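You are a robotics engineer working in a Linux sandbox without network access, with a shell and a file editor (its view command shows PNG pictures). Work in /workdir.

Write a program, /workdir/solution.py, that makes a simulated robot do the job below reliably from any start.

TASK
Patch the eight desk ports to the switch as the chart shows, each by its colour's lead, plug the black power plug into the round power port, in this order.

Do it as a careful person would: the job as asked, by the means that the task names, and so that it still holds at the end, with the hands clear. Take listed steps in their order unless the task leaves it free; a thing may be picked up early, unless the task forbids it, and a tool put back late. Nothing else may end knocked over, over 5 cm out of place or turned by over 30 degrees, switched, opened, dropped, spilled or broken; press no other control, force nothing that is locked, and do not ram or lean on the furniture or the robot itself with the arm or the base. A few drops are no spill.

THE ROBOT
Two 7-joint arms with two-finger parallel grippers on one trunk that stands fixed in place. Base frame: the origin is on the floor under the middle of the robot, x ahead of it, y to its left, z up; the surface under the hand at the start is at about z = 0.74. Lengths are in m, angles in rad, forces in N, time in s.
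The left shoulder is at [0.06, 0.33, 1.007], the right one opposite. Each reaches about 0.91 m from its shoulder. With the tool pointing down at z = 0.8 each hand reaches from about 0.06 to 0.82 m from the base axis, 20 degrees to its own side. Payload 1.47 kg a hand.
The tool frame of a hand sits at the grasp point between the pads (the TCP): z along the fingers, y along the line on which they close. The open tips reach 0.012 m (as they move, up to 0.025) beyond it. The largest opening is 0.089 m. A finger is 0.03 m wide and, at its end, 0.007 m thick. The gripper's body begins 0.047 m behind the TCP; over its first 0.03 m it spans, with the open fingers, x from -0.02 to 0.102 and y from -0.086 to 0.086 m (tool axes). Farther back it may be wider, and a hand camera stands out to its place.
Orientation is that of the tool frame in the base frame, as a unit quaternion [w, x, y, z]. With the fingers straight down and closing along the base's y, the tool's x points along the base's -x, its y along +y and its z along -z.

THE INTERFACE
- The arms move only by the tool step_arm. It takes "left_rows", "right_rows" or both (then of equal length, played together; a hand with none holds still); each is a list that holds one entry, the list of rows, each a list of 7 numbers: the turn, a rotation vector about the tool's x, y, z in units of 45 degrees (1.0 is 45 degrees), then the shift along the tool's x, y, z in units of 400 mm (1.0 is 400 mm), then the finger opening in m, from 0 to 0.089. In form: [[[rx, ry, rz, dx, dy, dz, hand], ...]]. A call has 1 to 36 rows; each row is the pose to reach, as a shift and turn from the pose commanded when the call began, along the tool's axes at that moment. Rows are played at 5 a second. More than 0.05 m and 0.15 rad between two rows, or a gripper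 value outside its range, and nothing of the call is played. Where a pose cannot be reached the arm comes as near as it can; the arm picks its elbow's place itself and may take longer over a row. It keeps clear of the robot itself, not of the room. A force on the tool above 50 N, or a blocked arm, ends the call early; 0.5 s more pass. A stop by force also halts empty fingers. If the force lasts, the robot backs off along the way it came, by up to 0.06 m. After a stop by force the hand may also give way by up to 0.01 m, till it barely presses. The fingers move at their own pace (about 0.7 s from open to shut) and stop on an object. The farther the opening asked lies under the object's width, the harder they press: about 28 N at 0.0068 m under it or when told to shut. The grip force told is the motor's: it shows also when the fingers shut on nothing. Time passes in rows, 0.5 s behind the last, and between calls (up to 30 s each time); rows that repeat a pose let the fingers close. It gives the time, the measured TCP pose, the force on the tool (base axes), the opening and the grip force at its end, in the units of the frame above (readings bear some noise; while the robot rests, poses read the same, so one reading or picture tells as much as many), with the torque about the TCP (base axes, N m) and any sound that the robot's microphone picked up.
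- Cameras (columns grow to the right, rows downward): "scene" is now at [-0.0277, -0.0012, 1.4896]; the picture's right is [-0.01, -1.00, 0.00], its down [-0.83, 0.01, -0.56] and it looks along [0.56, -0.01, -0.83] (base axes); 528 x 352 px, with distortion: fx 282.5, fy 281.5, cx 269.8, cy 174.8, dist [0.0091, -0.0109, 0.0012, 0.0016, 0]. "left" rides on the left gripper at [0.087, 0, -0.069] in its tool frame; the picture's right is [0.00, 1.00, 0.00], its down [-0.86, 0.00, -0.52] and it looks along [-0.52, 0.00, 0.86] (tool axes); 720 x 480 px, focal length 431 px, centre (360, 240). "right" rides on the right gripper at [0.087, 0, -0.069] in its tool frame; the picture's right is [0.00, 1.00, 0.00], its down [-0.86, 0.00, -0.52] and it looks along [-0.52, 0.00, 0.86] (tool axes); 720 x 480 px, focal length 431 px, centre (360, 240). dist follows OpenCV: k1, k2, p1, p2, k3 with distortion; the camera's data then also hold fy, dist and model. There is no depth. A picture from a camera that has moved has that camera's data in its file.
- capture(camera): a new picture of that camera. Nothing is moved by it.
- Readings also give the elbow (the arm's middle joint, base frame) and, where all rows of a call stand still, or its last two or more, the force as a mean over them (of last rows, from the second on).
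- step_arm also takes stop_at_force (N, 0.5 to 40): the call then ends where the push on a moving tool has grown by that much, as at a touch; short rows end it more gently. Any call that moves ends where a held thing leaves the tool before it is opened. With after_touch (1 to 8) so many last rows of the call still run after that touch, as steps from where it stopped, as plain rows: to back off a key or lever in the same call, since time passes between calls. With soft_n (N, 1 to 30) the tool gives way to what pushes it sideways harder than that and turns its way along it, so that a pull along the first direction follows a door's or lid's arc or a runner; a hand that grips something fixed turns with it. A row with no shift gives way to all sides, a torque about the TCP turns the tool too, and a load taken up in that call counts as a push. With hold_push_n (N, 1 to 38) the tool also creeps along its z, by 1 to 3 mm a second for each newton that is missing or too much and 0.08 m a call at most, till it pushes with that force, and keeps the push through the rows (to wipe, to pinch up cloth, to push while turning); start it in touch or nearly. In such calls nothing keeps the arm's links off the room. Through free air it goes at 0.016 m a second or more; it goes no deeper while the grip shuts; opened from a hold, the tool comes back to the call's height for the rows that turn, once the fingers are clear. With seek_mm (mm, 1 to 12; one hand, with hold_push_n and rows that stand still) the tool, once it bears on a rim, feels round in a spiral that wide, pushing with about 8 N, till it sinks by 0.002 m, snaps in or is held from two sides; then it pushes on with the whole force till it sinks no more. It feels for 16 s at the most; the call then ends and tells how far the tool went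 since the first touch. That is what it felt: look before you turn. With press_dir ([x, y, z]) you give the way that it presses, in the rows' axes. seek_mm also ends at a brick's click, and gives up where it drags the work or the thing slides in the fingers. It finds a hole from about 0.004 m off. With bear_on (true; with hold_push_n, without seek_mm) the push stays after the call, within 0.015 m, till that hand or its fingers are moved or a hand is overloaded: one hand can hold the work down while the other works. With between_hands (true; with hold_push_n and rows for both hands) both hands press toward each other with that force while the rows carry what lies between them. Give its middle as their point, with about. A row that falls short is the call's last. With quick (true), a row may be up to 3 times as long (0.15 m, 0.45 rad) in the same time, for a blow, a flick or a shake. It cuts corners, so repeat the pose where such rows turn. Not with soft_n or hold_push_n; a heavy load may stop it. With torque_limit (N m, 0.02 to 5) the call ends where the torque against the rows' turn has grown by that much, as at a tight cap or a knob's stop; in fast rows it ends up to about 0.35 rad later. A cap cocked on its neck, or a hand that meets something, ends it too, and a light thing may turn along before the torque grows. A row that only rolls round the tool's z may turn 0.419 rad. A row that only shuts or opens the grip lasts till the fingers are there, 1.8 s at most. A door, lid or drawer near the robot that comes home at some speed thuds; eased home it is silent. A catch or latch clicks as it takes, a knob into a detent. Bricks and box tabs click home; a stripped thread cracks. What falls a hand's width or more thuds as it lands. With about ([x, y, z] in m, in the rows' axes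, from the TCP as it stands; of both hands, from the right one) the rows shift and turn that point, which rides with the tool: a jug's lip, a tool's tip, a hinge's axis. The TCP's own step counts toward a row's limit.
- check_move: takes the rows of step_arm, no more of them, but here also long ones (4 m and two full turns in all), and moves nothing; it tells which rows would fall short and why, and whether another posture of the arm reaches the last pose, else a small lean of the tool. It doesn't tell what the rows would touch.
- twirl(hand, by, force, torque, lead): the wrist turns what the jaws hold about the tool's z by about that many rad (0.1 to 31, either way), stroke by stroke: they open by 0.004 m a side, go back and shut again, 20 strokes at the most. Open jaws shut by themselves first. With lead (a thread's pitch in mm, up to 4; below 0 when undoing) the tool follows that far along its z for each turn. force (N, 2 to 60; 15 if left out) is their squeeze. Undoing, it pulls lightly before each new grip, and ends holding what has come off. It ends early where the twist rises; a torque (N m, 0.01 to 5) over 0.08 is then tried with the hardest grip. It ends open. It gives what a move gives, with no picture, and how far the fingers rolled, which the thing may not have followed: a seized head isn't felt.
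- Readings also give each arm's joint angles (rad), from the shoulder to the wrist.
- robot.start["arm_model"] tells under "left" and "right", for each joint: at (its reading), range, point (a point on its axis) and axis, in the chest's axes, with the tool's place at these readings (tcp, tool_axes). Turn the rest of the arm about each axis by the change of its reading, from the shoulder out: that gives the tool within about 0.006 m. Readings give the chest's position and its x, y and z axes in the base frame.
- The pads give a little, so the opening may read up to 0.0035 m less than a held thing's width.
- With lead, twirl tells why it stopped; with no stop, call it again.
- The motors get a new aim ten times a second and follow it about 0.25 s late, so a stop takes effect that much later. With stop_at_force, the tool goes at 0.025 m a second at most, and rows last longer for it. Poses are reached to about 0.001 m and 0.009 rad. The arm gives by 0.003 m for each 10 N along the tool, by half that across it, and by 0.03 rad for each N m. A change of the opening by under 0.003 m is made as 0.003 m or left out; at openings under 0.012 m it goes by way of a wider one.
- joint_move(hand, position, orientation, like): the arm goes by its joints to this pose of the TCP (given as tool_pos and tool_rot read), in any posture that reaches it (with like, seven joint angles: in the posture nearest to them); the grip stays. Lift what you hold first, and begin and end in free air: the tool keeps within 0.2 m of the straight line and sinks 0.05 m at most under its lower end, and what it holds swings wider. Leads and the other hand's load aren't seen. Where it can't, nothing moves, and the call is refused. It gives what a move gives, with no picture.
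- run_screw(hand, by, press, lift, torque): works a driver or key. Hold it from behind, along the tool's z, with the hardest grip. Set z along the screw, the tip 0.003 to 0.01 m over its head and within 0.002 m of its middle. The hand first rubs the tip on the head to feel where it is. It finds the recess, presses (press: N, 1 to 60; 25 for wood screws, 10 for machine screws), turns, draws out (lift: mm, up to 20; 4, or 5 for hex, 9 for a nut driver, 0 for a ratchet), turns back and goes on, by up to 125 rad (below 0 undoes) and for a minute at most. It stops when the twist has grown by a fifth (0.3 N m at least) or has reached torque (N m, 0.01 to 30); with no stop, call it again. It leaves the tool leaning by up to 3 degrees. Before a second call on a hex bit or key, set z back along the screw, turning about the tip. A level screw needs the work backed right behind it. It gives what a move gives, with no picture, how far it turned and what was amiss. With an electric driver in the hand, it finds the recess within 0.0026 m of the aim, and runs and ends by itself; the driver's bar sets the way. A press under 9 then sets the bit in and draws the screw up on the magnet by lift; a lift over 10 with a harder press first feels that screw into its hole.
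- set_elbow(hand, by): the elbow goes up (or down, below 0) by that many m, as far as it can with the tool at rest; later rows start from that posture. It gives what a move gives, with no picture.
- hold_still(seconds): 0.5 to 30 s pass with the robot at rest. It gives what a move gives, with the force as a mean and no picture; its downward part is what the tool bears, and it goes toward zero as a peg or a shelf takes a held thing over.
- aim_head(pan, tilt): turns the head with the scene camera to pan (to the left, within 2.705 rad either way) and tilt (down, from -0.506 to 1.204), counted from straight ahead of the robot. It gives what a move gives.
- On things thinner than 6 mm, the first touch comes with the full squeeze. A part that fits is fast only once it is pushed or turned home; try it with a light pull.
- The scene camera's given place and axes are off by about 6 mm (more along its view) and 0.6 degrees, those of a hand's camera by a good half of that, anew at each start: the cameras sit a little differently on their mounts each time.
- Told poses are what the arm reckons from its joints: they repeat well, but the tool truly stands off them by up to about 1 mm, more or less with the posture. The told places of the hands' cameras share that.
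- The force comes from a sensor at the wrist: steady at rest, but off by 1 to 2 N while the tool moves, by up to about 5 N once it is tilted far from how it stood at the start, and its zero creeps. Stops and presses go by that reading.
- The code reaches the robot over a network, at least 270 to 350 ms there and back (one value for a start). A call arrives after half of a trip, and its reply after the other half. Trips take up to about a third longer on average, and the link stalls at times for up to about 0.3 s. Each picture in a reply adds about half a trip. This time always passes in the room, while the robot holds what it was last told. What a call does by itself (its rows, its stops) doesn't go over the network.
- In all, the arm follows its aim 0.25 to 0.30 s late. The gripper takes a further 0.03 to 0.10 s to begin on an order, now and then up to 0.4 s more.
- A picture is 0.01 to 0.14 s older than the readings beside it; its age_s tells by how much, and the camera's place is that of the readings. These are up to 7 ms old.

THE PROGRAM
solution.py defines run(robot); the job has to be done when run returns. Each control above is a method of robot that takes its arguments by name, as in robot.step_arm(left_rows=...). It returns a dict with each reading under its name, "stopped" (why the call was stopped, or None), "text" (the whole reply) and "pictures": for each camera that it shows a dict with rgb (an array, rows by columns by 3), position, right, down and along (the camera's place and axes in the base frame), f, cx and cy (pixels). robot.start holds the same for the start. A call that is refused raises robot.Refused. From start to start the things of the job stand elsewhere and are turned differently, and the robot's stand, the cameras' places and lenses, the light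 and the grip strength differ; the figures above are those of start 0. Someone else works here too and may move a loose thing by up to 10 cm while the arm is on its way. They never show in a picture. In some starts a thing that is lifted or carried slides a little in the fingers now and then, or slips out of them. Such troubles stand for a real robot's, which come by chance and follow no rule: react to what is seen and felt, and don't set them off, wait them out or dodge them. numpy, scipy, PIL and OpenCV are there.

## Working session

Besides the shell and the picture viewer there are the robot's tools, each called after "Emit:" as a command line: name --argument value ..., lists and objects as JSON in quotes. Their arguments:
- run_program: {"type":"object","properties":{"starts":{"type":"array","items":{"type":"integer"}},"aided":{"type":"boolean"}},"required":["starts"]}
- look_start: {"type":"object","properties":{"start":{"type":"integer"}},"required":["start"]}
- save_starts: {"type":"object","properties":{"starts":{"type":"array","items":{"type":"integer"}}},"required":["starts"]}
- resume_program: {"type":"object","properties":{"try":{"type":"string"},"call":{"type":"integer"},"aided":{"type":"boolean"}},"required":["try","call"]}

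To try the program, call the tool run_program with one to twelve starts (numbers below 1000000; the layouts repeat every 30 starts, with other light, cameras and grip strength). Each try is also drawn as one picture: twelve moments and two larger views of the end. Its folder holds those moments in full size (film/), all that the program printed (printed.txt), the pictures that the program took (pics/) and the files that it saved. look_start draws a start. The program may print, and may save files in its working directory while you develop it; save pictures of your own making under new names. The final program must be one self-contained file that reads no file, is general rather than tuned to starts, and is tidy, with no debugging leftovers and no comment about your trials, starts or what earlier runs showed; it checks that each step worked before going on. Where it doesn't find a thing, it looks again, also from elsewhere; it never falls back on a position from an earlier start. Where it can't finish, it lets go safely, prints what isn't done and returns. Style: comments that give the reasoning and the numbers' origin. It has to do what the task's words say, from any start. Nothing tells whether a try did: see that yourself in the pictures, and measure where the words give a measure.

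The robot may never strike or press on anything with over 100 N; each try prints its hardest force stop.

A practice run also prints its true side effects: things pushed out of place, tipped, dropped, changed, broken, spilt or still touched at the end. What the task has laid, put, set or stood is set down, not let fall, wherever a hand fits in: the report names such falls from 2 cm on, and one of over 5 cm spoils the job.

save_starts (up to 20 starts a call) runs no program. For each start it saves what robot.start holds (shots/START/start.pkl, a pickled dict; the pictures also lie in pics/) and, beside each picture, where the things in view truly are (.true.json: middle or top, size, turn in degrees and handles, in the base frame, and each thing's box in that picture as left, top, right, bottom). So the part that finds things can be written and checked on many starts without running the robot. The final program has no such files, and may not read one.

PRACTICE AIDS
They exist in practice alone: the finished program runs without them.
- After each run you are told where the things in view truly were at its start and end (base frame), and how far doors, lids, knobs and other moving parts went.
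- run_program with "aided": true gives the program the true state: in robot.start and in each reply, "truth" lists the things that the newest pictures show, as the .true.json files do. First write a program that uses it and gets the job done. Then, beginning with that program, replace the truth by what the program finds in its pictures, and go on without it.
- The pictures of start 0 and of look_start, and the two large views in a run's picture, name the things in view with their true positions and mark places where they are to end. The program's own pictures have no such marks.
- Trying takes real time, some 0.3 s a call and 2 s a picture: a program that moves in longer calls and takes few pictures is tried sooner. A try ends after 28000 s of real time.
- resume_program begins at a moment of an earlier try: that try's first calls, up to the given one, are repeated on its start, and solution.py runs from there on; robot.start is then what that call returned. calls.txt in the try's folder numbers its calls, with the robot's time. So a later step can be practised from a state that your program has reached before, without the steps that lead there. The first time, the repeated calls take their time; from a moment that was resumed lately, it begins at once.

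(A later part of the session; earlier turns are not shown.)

Emit:
run_program --starts '[245,253,255,258,261,263,267,268,243,244,249,259]' --aided false

```text
start 245: the program ran to its end; ended at 1471 s after 616 calls; force stops 0; side effects: none; picture: runs/029_start245/film.png
truly, at the start (base frame, m): red patch lead middle [0.391, 0.464, 0.742]; red plug middle [0.512, 0.489, 0.746], turned -87.0 degrees; red plug middle [0.514, 0.456, 0.746], turned -89.0 degrees; yellow patch lead middle [0.393, 0.385, 0.744]; yellow plug middle [0.511, 0.338, 0.746], turned -121.0 degrees; yellow plug middle [0.486, 0.312, 0.746], turned -115.0 degrees; green patch lead middle [0.51, 0.525, 0.743]; green plug middle [0.632, 0.538, 0.746], turned -87.0 degrees; green plug middle [0.633, 0.505, 0.746], turned -87.0 degrees; blue patch lead middle [0.349, 0.41, 0.744]; blue plug middle [0.473, 0.439, 0.747], turned -115.0 degrees; blue plug middle [0.466, 0.393, 0.747], turned -6.0 degrees; orange patch lead middle [0.5, -0.214, 0.743]; orange plug middle [0.619, -0.18, 0.746], turned -81.0 degrees; orange plug middle [0.622, -0.213, 0.746], turned -85.0 degrees; purple patch lead middle [0.539, -0.376, 0.743]
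truly, at the end (base frame, m): red patch lead middle [0.5, 0.238, 0.773]; red plug middle [0.645, 0.22, 0.825], turned -90.0 degrees; red plug middle [0.54, 0.16, 0.772], turned -90.0 degrees; yellow patch lead middle [0.52, 0.149, 0.779]; yellow plug middle [0.645, 0.19, 0.825], turned -89.0 degrees; yellow plug middle [0.54, 0.22, 0.772], turned -90.0 degrees; green patch lead middle [0.506, 0.201, 0.779]; green plug middle [0.645, 0.16, 0.825], turned -90.0 degrees; green plug middle [0.54, 0.13, 0.772], turned -91.0 degrees; blue patch lead middle [0.495, 0.137, 0.768]; blue plug middle [0.54, 0.19, 0.772], turned -91.0 degrees; blue plug middle [0.645, 0.13, 0.825], turned -88.0 degrees; orange patch lead middle [0.497, 0.095, 0.776]; orange plug middle [0.645, 0.1, 0.825], turned -89.0 degrees; orange plug middle [0.54, 0.04, 0.772], turned -89.0 degrees; purple patch lead middle [0.5, 0.034, 0.788]
All eight leads and the power plug are in.

start 253: the program ran to its end; ended at 1351 s after 539 calls; force stops 0; side effects: none; picture: runs/029_start253/film.png
truly, at the start (base frame, m): red patch lead middle [0.458, 0.344, 0.743]; red plug middle [0.576, 0.381, 0.746], turned -79.0 degrees; red plug middle [0.581, 0.348, 0.746], turned -82.0 degrees; yellow patch lead middle [0.295, 0.199, 0.742]; yellow plug middle [0.408, 0.15, 0.746], turned -121.0 degrees; yellow plug middle [0.391, 0.122, 0.746], turned -121.0 degrees; green patch lead middle [0.408, 0.432, 0.743]; green plug middle [0.531, 0.447, 0.746], turned -91.0 degrees; green plug middle [0.53, 0.414, 0.746], turned -91.0 degrees; blue patch lead middle [0.349, 0.305, 0.744]; blue plug middle [0.468, 0.342, 0.746], turned -76.0 degrees; blue plug middle [0.468, 0.318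, 0.746], turned -79.0 degrees; orange patch lead middle [0.315, -0.212, 0.743]; orange plug middle [0.438, -0.219, 0.746], turned -100.0 degrees; orange plug middle [0.432, -0.251, 0.746], turned -101.0 degrees; purple patch lead middle [0.343, -0.325, 0.745]
truly, at the end (base frame, m): red patch lead middle [0.401, 0.19, 0.773]; red plug middle [0.545, 0.17, 0.825], turned -90.0 degrees; red plug middle [0.44, 0.11, 0.772], turned -91.0 degrees; yellow patch lead middle [0.434, 0.095, 0.776]; yellow plug middle [0.544, 0.14, 0.825], turned -90.0 degrees; yellow plug middle [0.44, 0.17, 0.772], turned -90.0 degrees; green patch lead middle [0.402, 0.148, 0.779]; green plug middle [0.545, 0.11, 0.825], turned -90.0 degrees; green plug middle [0.44, 0.081, 0.772], turned -92.0 degrees; blue patch lead middle [0.396, 0.075, 0.773]; blue plug middle [0.44, 0.141, 0.772], turned -92.0 degrees; blue plug middle [0.545, 0.08, 0.825], turned -90.0 degrees; orange patch lead middle [0.403, 0.057, 0.771]; orange plug middle [0.545, 0.051, 0.825], turned -91.0 degrees; orange plug middle [0.44, -0.01, 0.772], turned -89.0 degrees; purple patch lead middle [0.411, 0.004, 0.778]
All eight leads and the power plug are in.

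start 255: the program ran to its end; ended at 1449 s after 561 calls; force stops 0; side effects: none; picture: runs/029_start255/film.png
truly, at the start (base frame, m): red patch lead middle [0.452, 0.625, 0.743]; red plug middle [0.567, 0.579, 0.746], turned -120.0 degrees; red plug middle [0.55, 0.551, 0.746], turned -120.0 degrees; yellow patch lead middle [0.46, 0.381, 0.743]; yellow plug middle [0.57, 0.437, 0.746], turned -71.0 degrees; yellow plug middle [0.581, 0.406, 0.746], turned -71.0 degrees; green patch lead middle [0.529, 0.54, 0.747]; green plug middle [0.629, 0.602, 0.746], turned -59.0 degrees; green plug middle [0.646, 0.574, 0.746], turned -59.0 degrees; blue patch lead middle [0.61, 0.534, 0.743]; blue plug middle [0.732, 0.523, 0.746], turned -103.0 degrees; blue plug middle [0.725, 0.491, 0.746], turned -103.0 degrees; orange patch lead middle [0.424, -0.065, 0.743]; orange plug middle [0.546, -0.05, 0.746], turned -90.0 degrees; orange plug middle [0.546, -0.083, 0.746], turned -91.0 degrees; purple patch lead middle [0.415, -0.217, 0.744]
truly, at the end (base frame, m): red patch lead middle [0.507, 0.3, 0.776]; red plug middle [0.645, 0.32, 0.825], turned -89.0 degrees; red plug middle [0.539, 0.26, 0.772], turned -90.0 degrees; yellow patch lead middle [0.522, 0.247, 0.777]; yellow plug middle [0.644, 0.29, 0.825], turned -89.0 degrees; yellow plug middle [0.539, 0.32, 0.772], turned -91.0 degrees; green patch lead middle [0.502, 0.283, 0.774]; green plug middle [0.645, 0.26, 0.825], turned -90.0 degrees; green plug middle [0.54, 0.23, 0.772], turned -91.0 degrees; blue patch lead middle [0.496, 0.281, 0.787]; blue plug middle [0.54, 0.291, 0.772], turned -91.0 degrees; blue plug middle [0.645, 0.23, 0.825], turned -91.0 degrees;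 orange patch lead middle [0.5, 0.209, 0.768]; orange plug middle [0.645, 0.2, 0.825], turned -90.0 degrees; orange plug middle [0.54, 0.14, 0.772], turned -88.0 degrees; purple patch lead middle [0.504, 0.133, 0.776]
All eight leads and the power plug are in.

start 258: the program ran to its end; ended at 1133 s after 458 calls; force stops 0; side effects: none; picture: runs/029_start258/film.png
truly, at the start (base frame, m): red patch lead middle [0.315, 0.415, 0.743]; red plug middle [0.438, 0.43, 0.746], turned -91.0 degrees; red plug middle [0.436, 0.396, 0.746], turned -85.0 degrees; yellow patch lead middle [0.317, 0.273, 0.743]; yellow plug middle [0.432, 0.229, 0.746], turned -119.0 degrees; yellow plug middle [0.416, 0.2, 0.746], turned -119.0 degrees; green patch lead middle [0.447, 0.464, 0.743]; green plug middle [0.568, 0.442, 0.746], turned -105.0 degrees; green plug middle [0.559, 0.411, 0.746], turned -105.0 degrees; blue patch lead middle [0.376, 0.374, 0.743]; blue plug middle [0.499, 0.359, 0.746], turned -108.0 degrees; blue plug middle [0.488, 0.328, 0.746], turned -105.0 degrees; orange patch lead middle [0.42, -0.245, 0.743]; orange plug middle [0.542, -0.23, 0.746], turned -91.0 degrees; orange plug middle [0.542, -0.263, 0.746], turned -91.0 degrees; purple patch lead middle [0.442, -0.427, 0.743]
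truly, at the end (base frame, m): red patch lead middle [0.422, 0.09, 0.777]; red plug middle [0.544, 0.17, 0.825], turned -88.0 degrees; red plug middle [0.44, 0.11, 0.772], turned -88.0 degrees; yellow patch lead middle [0.436, 0.094, 0.771]; yellow plug middle [0.545, 0.14, 0.825], turned -89.0 degrees; yellow plug middle [0.44, 0.17, 0.772], turned -91.0 degrees; green patch lead middle [0.406, 0.149, 0.775]; green plug middle [0.545, 0.11, 0.825], turned -90.0 degrees; green plug middle [0.439, 0.081, 0.772], turned -92.0 degrees; blue patch lead middle [0.404, 0.095, 0.774]; blue plug middle [0.44, 0.14, 0.772], turned -90.0 degrees; blue plug middle [0.545, 0.08, 0.825], turned -91.0 degrees; orange patch lead middle [0.403, 0.06, 0.769]; orange plug middle [0.545, 0.05, 0.825], turned -90.0 degrees; orange plug middle [0.44, -0.01, 0.772], turned -89.0 degrees; purple patch lead middle [0.403, -0.017, 0.779]
All eight leads and the power plug are in.

start 261: the program ran to its end; ended at 1137 s after 455 calls; force stops 0; side effects: none; picture: runs/029_start261/film.png
truly, at the start (base frame, m): red patch lead middle [0.584, 0.337, 0.745]; red plug middle [0.688, 0.398, 0.746], turned -66.0 degrees; red plug middle [0.702, 0.368, 0.746], turned -66.0 degrees; yellow patch lead middle [0.417, 0.256, 0.743]; yellow plug middle [0.54, 0.256, 0.746], turned -98.0 degrees; yellow plug middle [0.536, 0.223, 0.746], turned -98.0 degrees; green patch lead middle [0.545, 0.441, 0.743]; green plug middle [0.662, 0.494, 0.746], turned -70.0 degrees; green plug middle [0.662, 0.459, 0.746], turned -68.0 degrees; blue patch lead middle [0.433, 0.365, 0.743]; blue plug middle [0.551, 0.333, 0.746], turned -107.0 degrees; blue plug middle [0.543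, 0.31, 0.746], turned -116.0 degrees; orange patch lead middle [0.444, -0.221, 0.743]; orange plug middle [0.567, -0.227, 0.746], turned -101.0 degrees; orange plug middle [0.561, -0.26, 0.746], turned -101.0 degrees; purple patch lead middle [0.437, -0.4, 0.743]
truly, at the end (base frame, m): red patch lead middle [0.497, 0.186, 0.772]; red plug middle [0.645, 0.17, 0.825], turned -90.0 degrees; red plug middle [0.54, 0.11, 0.772], turned -91.0 degrees; yellow patch lead middle [0.525, 0.097, 0.777]; yellow plug middle [0.645, 0.14, 0.825], turned -90.0 degrees; yellow plug middle [0.54, 0.17, 0.772], turned -90.0 degrees; green patch lead middle [0.503, 0.146, 0.776]; green plug middle [0.645, 0.11, 0.825], turned -90.0 degrees; green plug middle [0.54, 0.08, 0.772], turned -91.0 degrees; blue patch lead middle [0.503, 0.07, 0.775]; blue plug middle [0.54, 0.14, 0.772], turned -90.0 degrees; blue plug middle [0.645, 0.08, 0.825], turned -89.0 degrees; orange patch lead middle [0.504, 0.062, 0.767]; orange plug middle [0.645, 0.051, 0.825], turned -91.0 degrees; orange plug middle [0.54, -0.01, 0.772], turned -89.0 degrees; purple patch lead middle [0.503, -0.017, 0.779]
All eight leads and the power plug are in.

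start 263: the program ran to its end; ended at 1117 s after 457 calls; force stops 0; side effects: none; picture: runs/029_start263/film.png
truly, at the start (base frame, m): red patch lead middle [0.573, 0.411, 0.743]; red plug middle [0.677, 0.477, 0.746], turned -65.0 degrees; red plug middle [0.69, 0.447, 0.746], turned -65.0 degrees; yellow patch lead middle [0.513, 0.301, 0.744]; yellow plug middle [0.63, 0.337, 0.746], turned -82.0 degrees; yellow plug middle [0.637, 0.304, 0.746], turned -80.0 degrees; green patch lead middle [0.559, 0.539, 0.743]; green plug middle [0.68, 0.561, 0.746], turned -87.0 degrees; green plug middle [0.682, 0.528, 0.746], turned -87.0 degrees; blue patch lead middle [0.621, 0.335, 0.743]; blue plug middle [0.737, 0.377, 0.746], turned -78.0 degrees; blue plug middle [0.744, 0.345, 0.746], turned -78.0 degrees; orange patch lead middle [0.515, -0.192, 0.743]; orange plug middle [0.636, -0.167, 0.746], turned -86.0 degrees; orange plug middle [0.638, -0.2, 0.746], turned -86.0 degrees; purple patch lead middle [0.569, -0.326, 0.744]
truly, at the end (base frame, m): red patch lead middle [0.551, 0.238, 0.773]; red plug middle [0.695, 0.22, 0.825], turned -90.0 degrees; red plug middle [0.59, 0.16, 0.772], turned -90.0 degrees; yellow patch lead middle [0.566, 0.149, 0.775]; yellow plug middle [0.695, 0.19, 0.825], turned -90.0 degrees; yellow plug middle [0.59, 0.22, 0.772], turned -89.0 degrees; green patch lead middle [0.551, 0.196, 0.778]; green plug middle [0.695, 0.16, 0.825], turned -90.0 degrees; green plug middle [0.59, 0.13, 0.772], turned -91.0 degrees; blue patch lead middle [0.551, 0.121, 0.773]; blue plug middle [0.59, 0.19, 0.772], turned -91.0 degrees; blue plug middle [0.695, 0.13, 0.825], turned -90.0 degrees; orange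 patch lead middle [0.553, 0.109, 0.768]; orange plug middle [0.695, 0.1, 0.825], turned -90.0 degrees; orange plug middle [0.59, 0.04, 0.772], turned -90.0 degrees; purple patch lead middle [0.538, 0.059, 0.806]
All eight leads and the power plug are in.

start 267: the program ran to its end; ended at 1343 s after 543 calls; force stops 0; side effects: none; picture: runs/029_start267/film.png
truly, at the start (base frame, m): red patch lead middle [0.389, 0.343, 0.743]; red plug middle [0.506, 0.383, 0.746], turned -79.0 degrees; red plug middle [0.512, 0.35, 0.746], turned -79.0 degrees; yellow patch lead middle [0.568, 0.179, 0.745]; yellow plug middle [0.675, 0.191, 0.746], turned -63.0 degrees; yellow plug middle [0.69, 0.162, 0.746], turned -63.0 degrees; green patch lead middle [0.479, 0.422, 0.743]; green plug middle [0.574, 0.399, 0.746], turned -68.0 degrees; green plug middle [0.586, 0.368, 0.746], turned -68.0 degrees; blue patch lead middle [0.523, 0.3, 0.743]; blue plug middle [0.645, 0.273, 0.746], turned -126.0 degrees; blue plug middle [0.626, 0.247, 0.746], turned -126.0 degrees; orange patch lead middle [0.478, -0.328, 0.747]; orange plug middle [0.589, -0.278, 0.746], turned -77.0 degrees; orange plug middle [0.597, -0.31, 0.746], turned -77.0 degrees; purple patch lead middle [0.362, -0.413, 0.743]
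truly, at the end (base frame, m): red patch lead middle [0.449, 0.137, 0.773]; red plug middle [0.595, 0.12, 0.825], turned -90.0 degrees; red plug middle [0.49, 0.06, 0.772], turned -90.0 degrees; yellow patch lead middle [0.51, 0.182, 0.774]; yellow plug middle [0.595, 0.091, 0.825], turned -92.0 degrees; yellow plug middle [0.49, 0.12, 0.772], turned -90.0 degrees; green patch lead middle [0.491, 0.13, 0.796]; green plug middle [0.595, 0.06, 0.825], turned -90.0 degrees; green plug middle [0.49, 0.031, 0.772], turned -92.0 degrees; blue patch lead middle [0.453, 0.02, 0.771]; blue plug middle [0.49, 0.09, 0.772], turned -91.0 degrees; blue plug middle [0.595, 0.03, 0.825], turned -91.0 degrees; orange patch lead middle [0.442, 0.007, 0.773]; orange plug middle [0.595, 0.001, 0.825], turned -91.0 degrees; orange plug middle [0.49, -0.06, 0.772], turned -90.0 degrees; purple patch lead middle [0.452, -0.066, 0.78]
All eight leads and the power plug are in.

start 268: the program ran to its end; ended at 1157 s after 466 calls; force stops 0; side effects: none; picture: runs/029_start268/film.png
truly, at the start (base frame, m): red patch lead middle [0.647, 0.406, 0.743]; red plug middle [0.774, 0.381, 0.746], turned -109.0 degrees; red plug middle [0.752, 0.353, 0.746], turned -104.0 degrees; yellow patch lead middle [0.438, 0.186, 0.742]; yellow plug middle [0.55, 0.239, 0.746], turned -72.0 degrees; yellow plug middle [0.56, 0.207, 0.746], turned -72.0 degrees; green patch lead middle [0.558, 0.438, 0.744]; green plug middle [0.675, 0.48, 0.746], turned -80.0 degrees; green plug middle [0.684, 0.434, 0.746], turned -83.0 degrees; blue patch lead middle [0.529, 0.393, 0.743]; blue plug middle [0.649, 0.366, 0.746], turned -106.0 degrees; blue plug middle [0.639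, 0.336, 0.746], turned -108.0 degrees; orange patch lead middle [0.486, -0.181, 0.743]; orange plug middle [0.598, -0.233, 0.746], turned -127.0 degrees; orange plug middle [0.578, -0.259, 0.746], turned -127.0 degrees; purple patch lead middle [0.421, -0.396, 0.741]
truly, at the end (base frame, m): red patch lead middle [0.551, 0.189, 0.772]; red plug middle [0.695, 0.17, 0.825], turned -90.0 degrees; red plug middle [0.59, 0.11, 0.772], turned -91.0 degrees; yellow patch lead middle [0.584, 0.093, 0.771]; yellow plug middle [0.695, 0.14, 0.825], turned -89.0 degrees; yellow plug middle [0.59, 0.17, 0.772], turned -90.0 degrees; green patch lead middle [0.549, 0.106, 0.774]; green plug middle [0.695, 0.11, 0.825], turned -90.0 degrees; green plug middle [0.59, 0.08, 0.772], turned -89.0 degrees; blue patch lead middle [0.557, 0.129, 0.775]; blue plug middle [0.59, 0.14, 0.772], turned -90.0 degrees; blue plug middle [0.695, 0.08, 0.825], turned -91.0 degrees; orange patch lead middle [0.549, 0.055, 0.771]; orange plug middle [0.695, 0.051, 0.825], turned -90.0 degrees; orange plug middle [0.59, -0.01, 0.772], turned -89.0 degrees; purple patch lead middle [0.555, -0.018, 0.777]
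All eight leads and the power plug are in.

start 243: the program ran to its end; ended at 1425 s after 553 calls; force stops 0; side effects: none; picture: runs/029_start243/film.png
truly, at the start (base frame, m): red patch lead middle [0.437, 0.498, 0.743]; red plug middle [0.558, 0.523, 0.746], turned -86.0 degrees; red plug middle [0.56, 0.49, 0.746], turned -86.0 degrees; yellow patch lead middle [0.435, 0.358, 0.743]; yellow plug middle [0.556, 0.381, 0.746], turned -87.0 degrees; yellow plug middle [0.558, 0.348, 0.746], turned -87.0 degrees; green patch lead middle [0.578, 0.546, 0.743]; green plug middle [0.696, 0.565, 0.746], turned -78.0 degrees; green plug middle [0.703, 0.533, 0.746], turned -78.0 degrees; blue patch lead middle [0.542, 0.453, 0.743]; blue plug middle [0.665, 0.476, 0.746], turned -91.0 degrees; blue plug middle [0.664, 0.443, 0.746], turned -91.0 degrees; orange patch lead middle [0.43, -0.178, 0.744]; orange plug middle [0.54, -0.119, 0.746], turned -68.0 degrees; orange plug middle [0.55, -0.151, 0.746], turned -71.0 degrees; purple patch lead middle [0.412, -0.295, 0.743]
truly, at the end (base frame, m): red patch lead middle [0.501, 0.29, 0.772]; red plug middle [0.645, 0.27, 0.825], turned -90.0 degrees; red plug middle [0.54, 0.21, 0.772], turned -91.0 degrees; yellow patch lead middle [0.527, 0.194, 0.778]; yellow plug middle [0.645, 0.24, 0.825], turned -92.0 degrees; yellow plug middle [0.54, 0.27, 0.772], turned -90.0 degrees; green patch lead middle [0.511, 0.255, 0.78]; green plug middle [0.645, 0.21, 0.825], turned -90.0 degrees; green plug middle [0.54, 0.18, 0.772], turned -90.0 degrees; blue patch lead middle [0.499, 0.165, 0.772]; blue plug middle [0.54, 0.24, 0.772], turned -91.0 degrees; blue plug middle [0.645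, 0.18, 0.825], turned -89.0 degrees; orange patch lead middle [0.494, 0.122, 0.773]; orange plug middle [0.645, 0.15, 0.825], turned -92.0 degrees; orange plug middle [0.54, 0.09, 0.772], turned -89.0 degrees; purple patch lead middle [0.501, 0.083, 0.782]
All eight leads and the power plug are in.

start 244: the program ran to its end; ended at 2170 s after 821 calls; force stops 0; side effects: none; picture: runs/029_start244/film.png
truly, at the start (base frame, m): red patch lead middle [0.507, 0.151, 0.743]; red plug middle [0.63, 0.14, 0.746], turned -103.0 degrees; red plug middle [0.623, 0.108, 0.746], turned -103.0 degrees; yellow patch lead middle [0.361, 0.033, 0.743]; yellow plug middle [0.484, 0.037, 0.746], turned -96.0 degrees; yellow plug middle [0.48, 0.004, 0.746], turned -96.0 degrees; green patch lead middle [0.467, 0.257, 0.743]; green plug middle [0.588, 0.23, 0.746], turned -111.0 degrees; green plug middle [0.576, 0.199, 0.746], turned -111.0 degrees; blue patch lead middle [0.581, 0.023, 0.743]; blue plug middle [0.678, 0.033, 0.746], turned -55.0 degrees; blue plug middle [0.697, 0.006, 0.746], turned -55.0 degrees; orange patch lead middle [0.325, -0.53, 0.742]; orange plug middle [0.436, -0.478, 0.746], turned -72.0 degrees; orange plug middle [0.446, -0.509, 0.746], turned -72.0 degrees; purple patch lead middle [0.5, -0.719, 0.743]
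truly, at the end (base frame, m): red patch lead middle [0.451, -0.06, 0.773]; red plug middle [0.595, -0.08, 0.825], turned -90.0 degrees; red plug middle [0.49, -0.139, 0.772], turned -92.0 degrees; yellow patch lead middle [0.484, -0.156, 0.776]; yellow plug middle [0.595, -0.11, 0.825], turned -89.0 degrees; yellow plug middle [0.49, -0.08, 0.772], turned -90.0 degrees; green patch lead middle [0.453, -0.103, 0.779]; green plug middle [0.595, -0.14, 0.825], turned -90.0 degrees; green plug middle [0.49, -0.17, 0.772], turned -91.0 degrees; blue patch lead middle [0.447, -0.179, 0.771]; blue plug middle [0.49, -0.11, 0.772], turned -91.0 degrees; blue plug middle [0.595, -0.17, 0.825], turned -89.0 degrees; orange patch lead middle [0.453, -0.192, 0.77]; orange plug middle [0.595, -0.2, 0.825], turned -90.0 degrees; orange plug middle [0.49, -0.26, 0.772], turned -90.0 degrees; purple patch lead middle [0.455, -0.268, 0.775]
All eight leads and the power plug are in.

start 249: the program ran to its end; ended at 1927 s after 719 calls; force stops 0; side effects: none; picture: runs/029_start249/film.png
truly, at the start (base frame, m): red patch lead middle [0.625, 0.447, 0.745]; red plug middle [0.724, 0.516, 0.746], turned -60.0 degrees; red plug middle [0.741, 0.487, 0.746], turned -60.0 degrees; yellow patch lead middle [0.43, 0.335, 0.742]; yellow plug middle [0.55, 0.308, 0.746], turned -110.0 degrees; yellow plug middle [0.539, 0.277, 0.746], turned -110.0 degrees; green patch lead middle [0.585, 0.632, 0.743]; green plug middle [0.705, 0.605, 0.746], turned -110.0 degrees; green plug middle [0.694, 0.574, 0.746], turned -110.0 degrees; blue patch lead middle [0.534, 0.535, 0.743]; blue plug middle [0.655, 0.51, 0.746], turned -110.0 degrees; blue plug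 middle [0.644, 0.479, 0.746], turned -110.0 degrees; orange patch lead middle [0.57, -0.099, 0.743]; orange plug middle [0.692, -0.082, 0.746], turned -90.0 degrees; orange plug middle [0.692, -0.115, 0.746], turned -90.0 degrees; purple patch lead middle [0.607, -0.313, 0.743]
truly, at the end (base frame, m): red patch lead middle [0.537, 0.312, 0.778]; red plug middle [0.695, 0.321, 0.825], turned -92.0 degrees; red plug middle [0.59, 0.26, 0.772], turned -91.0 degrees; yellow patch lead middle [0.569, 0.356, 0.806]; yellow plug middle [0.695, 0.29, 0.825], turned -90.0 degrees; yellow plug middle [0.589, 0.321, 0.772], turned -92.0 degrees; green patch lead middle [0.551, 0.298, 0.785]; green plug middle [0.695, 0.26, 0.825], turned -89.0 degrees; green plug middle [0.59, 0.23, 0.772], turned -91.0 degrees; blue patch lead middle [0.554, 0.22, 0.771]; blue plug middle [0.59, 0.29, 0.772], turned -90.0 degrees; blue plug middle [0.695, 0.23, 0.825], turned -89.0 degrees; orange patch lead middle [0.555, 0.212, 0.767]; orange plug middle [0.695, 0.2, 0.825], turned -91.0 degrees; orange plug middle [0.59, 0.14, 0.772], turned -90.0 degrees; purple patch lead middle [0.553, 0.132, 0.778]
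All eight leads and the power plug are in.

start 259: the program ran to its end; ended at 1325 s after 536 calls; force stops 1, the hardest at 50 N; side effects: none; picture: runs/029_start259/film.png
truly, at the start (base frame, m): red patch lead middle [0.623, 0.401, 0.743]; red plug middle [0.713, 0.387, 0.746], turned -64.0 degrees; red plug middle [0.728, 0.357, 0.746], turned -64.0 degrees; yellow patch lead middle [0.493, 0.354, 0.744]; yellow plug middle [0.61, 0.334, 0.746], turned -108.0 degrees; yellow plug middle [0.608, 0.3, 0.746], turned -108.0 degrees; green patch lead middle [0.581, 0.532, 0.743]; green plug middle [0.703, 0.516, 0.746], turned -105.0 degrees; blue patch lead middle [0.419, 0.42, 0.744]; blue plug middle [0.544, 0.424, 0.746], turned -93.0 degrees; blue plug middle [0.536, 0.396, 0.746], turned -88.0 degrees; orange patch lead middle [0.414, -0.137, 0.743]; orange plug middle [0.532, -0.173, 0.746], turned -115.0 degrees; orange plug middle [0.518, -0.203, 0.746], turned -115.0 degrees; purple patch lead middle [0.44, -0.438, 0.743]; purple plug middle [0.542, -0.368, 0.746], turned -63.0 degrees
truly, at the end (base frame, m): red patch lead middle [0.53, 0.256, 0.777]; red plug middle [0.645, 0.22, 0.825], turned -90.0 degrees; red plug middle [0.54, 0.16, 0.772], turned -91.0 degrees; yellow patch lead middle [0.503, 0.157, 0.775]; yellow plug middle [0.645, 0.19, 0.825], turned 89.0 degrees; yellow plug middle [0.54, 0.22, 0.772], turned 90.0 degrees; green patch lead middle [0.504, 0.197, 0.78]; green plug middle [0.645, 0.16, 0.825], turned -90.0 degrees; green plug middle [0.54, 0.13, 0.772], turned -91.0 degrees; blue patch lead middle [0.522, 0.129, 0.779]; blue plug middle [0.539, 0.19, 0.772], turned -88.0 degrees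; blue plug middle [0.645, 0.13, 0.825], turned -89.0 degrees; orange patch lead middle [0.507, 0.113, 0.767]; orange plug middle [0.645, 0.1, 0.825], turned -90.0 degrees; orange plug middle [0.54, 0.04, 0.772], turned -89.0 degrees; purple patch lead middle [0.503, 0.034, 0.778]
All eight leads and the power plug are in.
```

```bash
cd /workdir && grep -n -B6 -A6 "passed its limit" runs/029_start259/trace.txt | cut -c1-260 | head -60; ls runs | tail -15; cat final.sh
```

```text
285-    shot 45
286-   plug [-0.007  0.156  0.   ] 0.74 0.76 None
287-   plug [-0.024  0.165  0.   ] 1.04 0.75 (-0.002, 0.002, 0.015, 0.019)
288-    l t=480.9 p=[-0.0271, 0.1648, 0.139, 1.0428, -0.0045, 0.0003] miss=0.8/0.004 F=[-0.1, -0.1, -0.2] w=0.0 q=[-0.2, 0.1, 0.31, 2.19, -0.04, 0.85, -1.96]  
289-    l t=485.1 p=[-0.0273, 0.1643, 0.0551, 1.0428, -0.0017, 0.001] miss=0.7/0.002 F=[0.0, -0.3, -0.3] w=0.0 q=[-0.22, 0.28, 0.33, 2.26, -0.15, 0.63, -1.88]  
290-    l t=487.0 p=[-0.0271, 0.1638, 0.0393, 1.04, -0.0027, -0.0007] miss=0.7/0.003 F=[-0.3, -0.1, 0.0] w=0.0 q=[-0.21, 0.32, 0.32, 2.26, -0.18, 0.59, -1.87]  
291:    l t=491.6 p=[-0.0421, 0.1739, 0.0366, 1.04, -0.0012, -0.0062] miss=3.1/0.006 F=[-0.8, -0.3, 0.7] w=0.0 q=[-0.24, 0.28, 0.32, 2.33, -0.16, 0.55, -1.89]  stopped in row 17 (left hand): the force on the tool passed its limit at 50 N (the readings are from
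292-    l t=492.7 p=[-0.0422, 0.174, 0.0661, 1.04, -0.0003, -0.0045] miss=0.5/0.002 F=[-0.7, -0.2, -0.3] w=0.0 q=[-0.26, 0.21, 0.34, 2.32, -0.11, 0.63, -1.93]  
293-   !slid
294-   not taken
295-    l t=493.8 p=[-0.0419, 0.1739, 0.066, 1.04, -0.0012, -0.0062] miss=0.6/0.000 F=[-0.4, -0.5, -0.1] w=0.0 q=[-0.26, 0.21, 0.34, 2.32, -0.11, 0.63, -1.93]  
296-    l t=498.4 p=[-0.0413, 0.1738, 0.16, 1.04, -0.0003, -0.0045] miss=0.8/0.002 F=[-0.5, -0.4, 0.0] w=0.0 q=[-0.27, 0.02, 0.36, 2.23, -0.0, 0.89, -2.01]  
297-    l t=499.9 p=[-0.0418, 0.1735, 0.2602, 1.04, -0.0003, -0.0045] miss=0.6/0.000 F=[-0.4, -0.1, -0.7] w=0.0 q=[-0.26, -0.1, 0.34, 2.05, 0.04, 1.18, -2.04]  
027_start236
027_start239
028_start215
029_start243
029_start244
029_start245
029_start249
029_start253
029_start255
029_start258
029_start259
029_start261
029_start263
029_start267
029_start268
#!/bin/bash
cd /workdir && cat src/*.py | grep -v '# DEBUG$' > solution.py && python3 -c "import ast;ast.parse(open('solution.py').read())"
```

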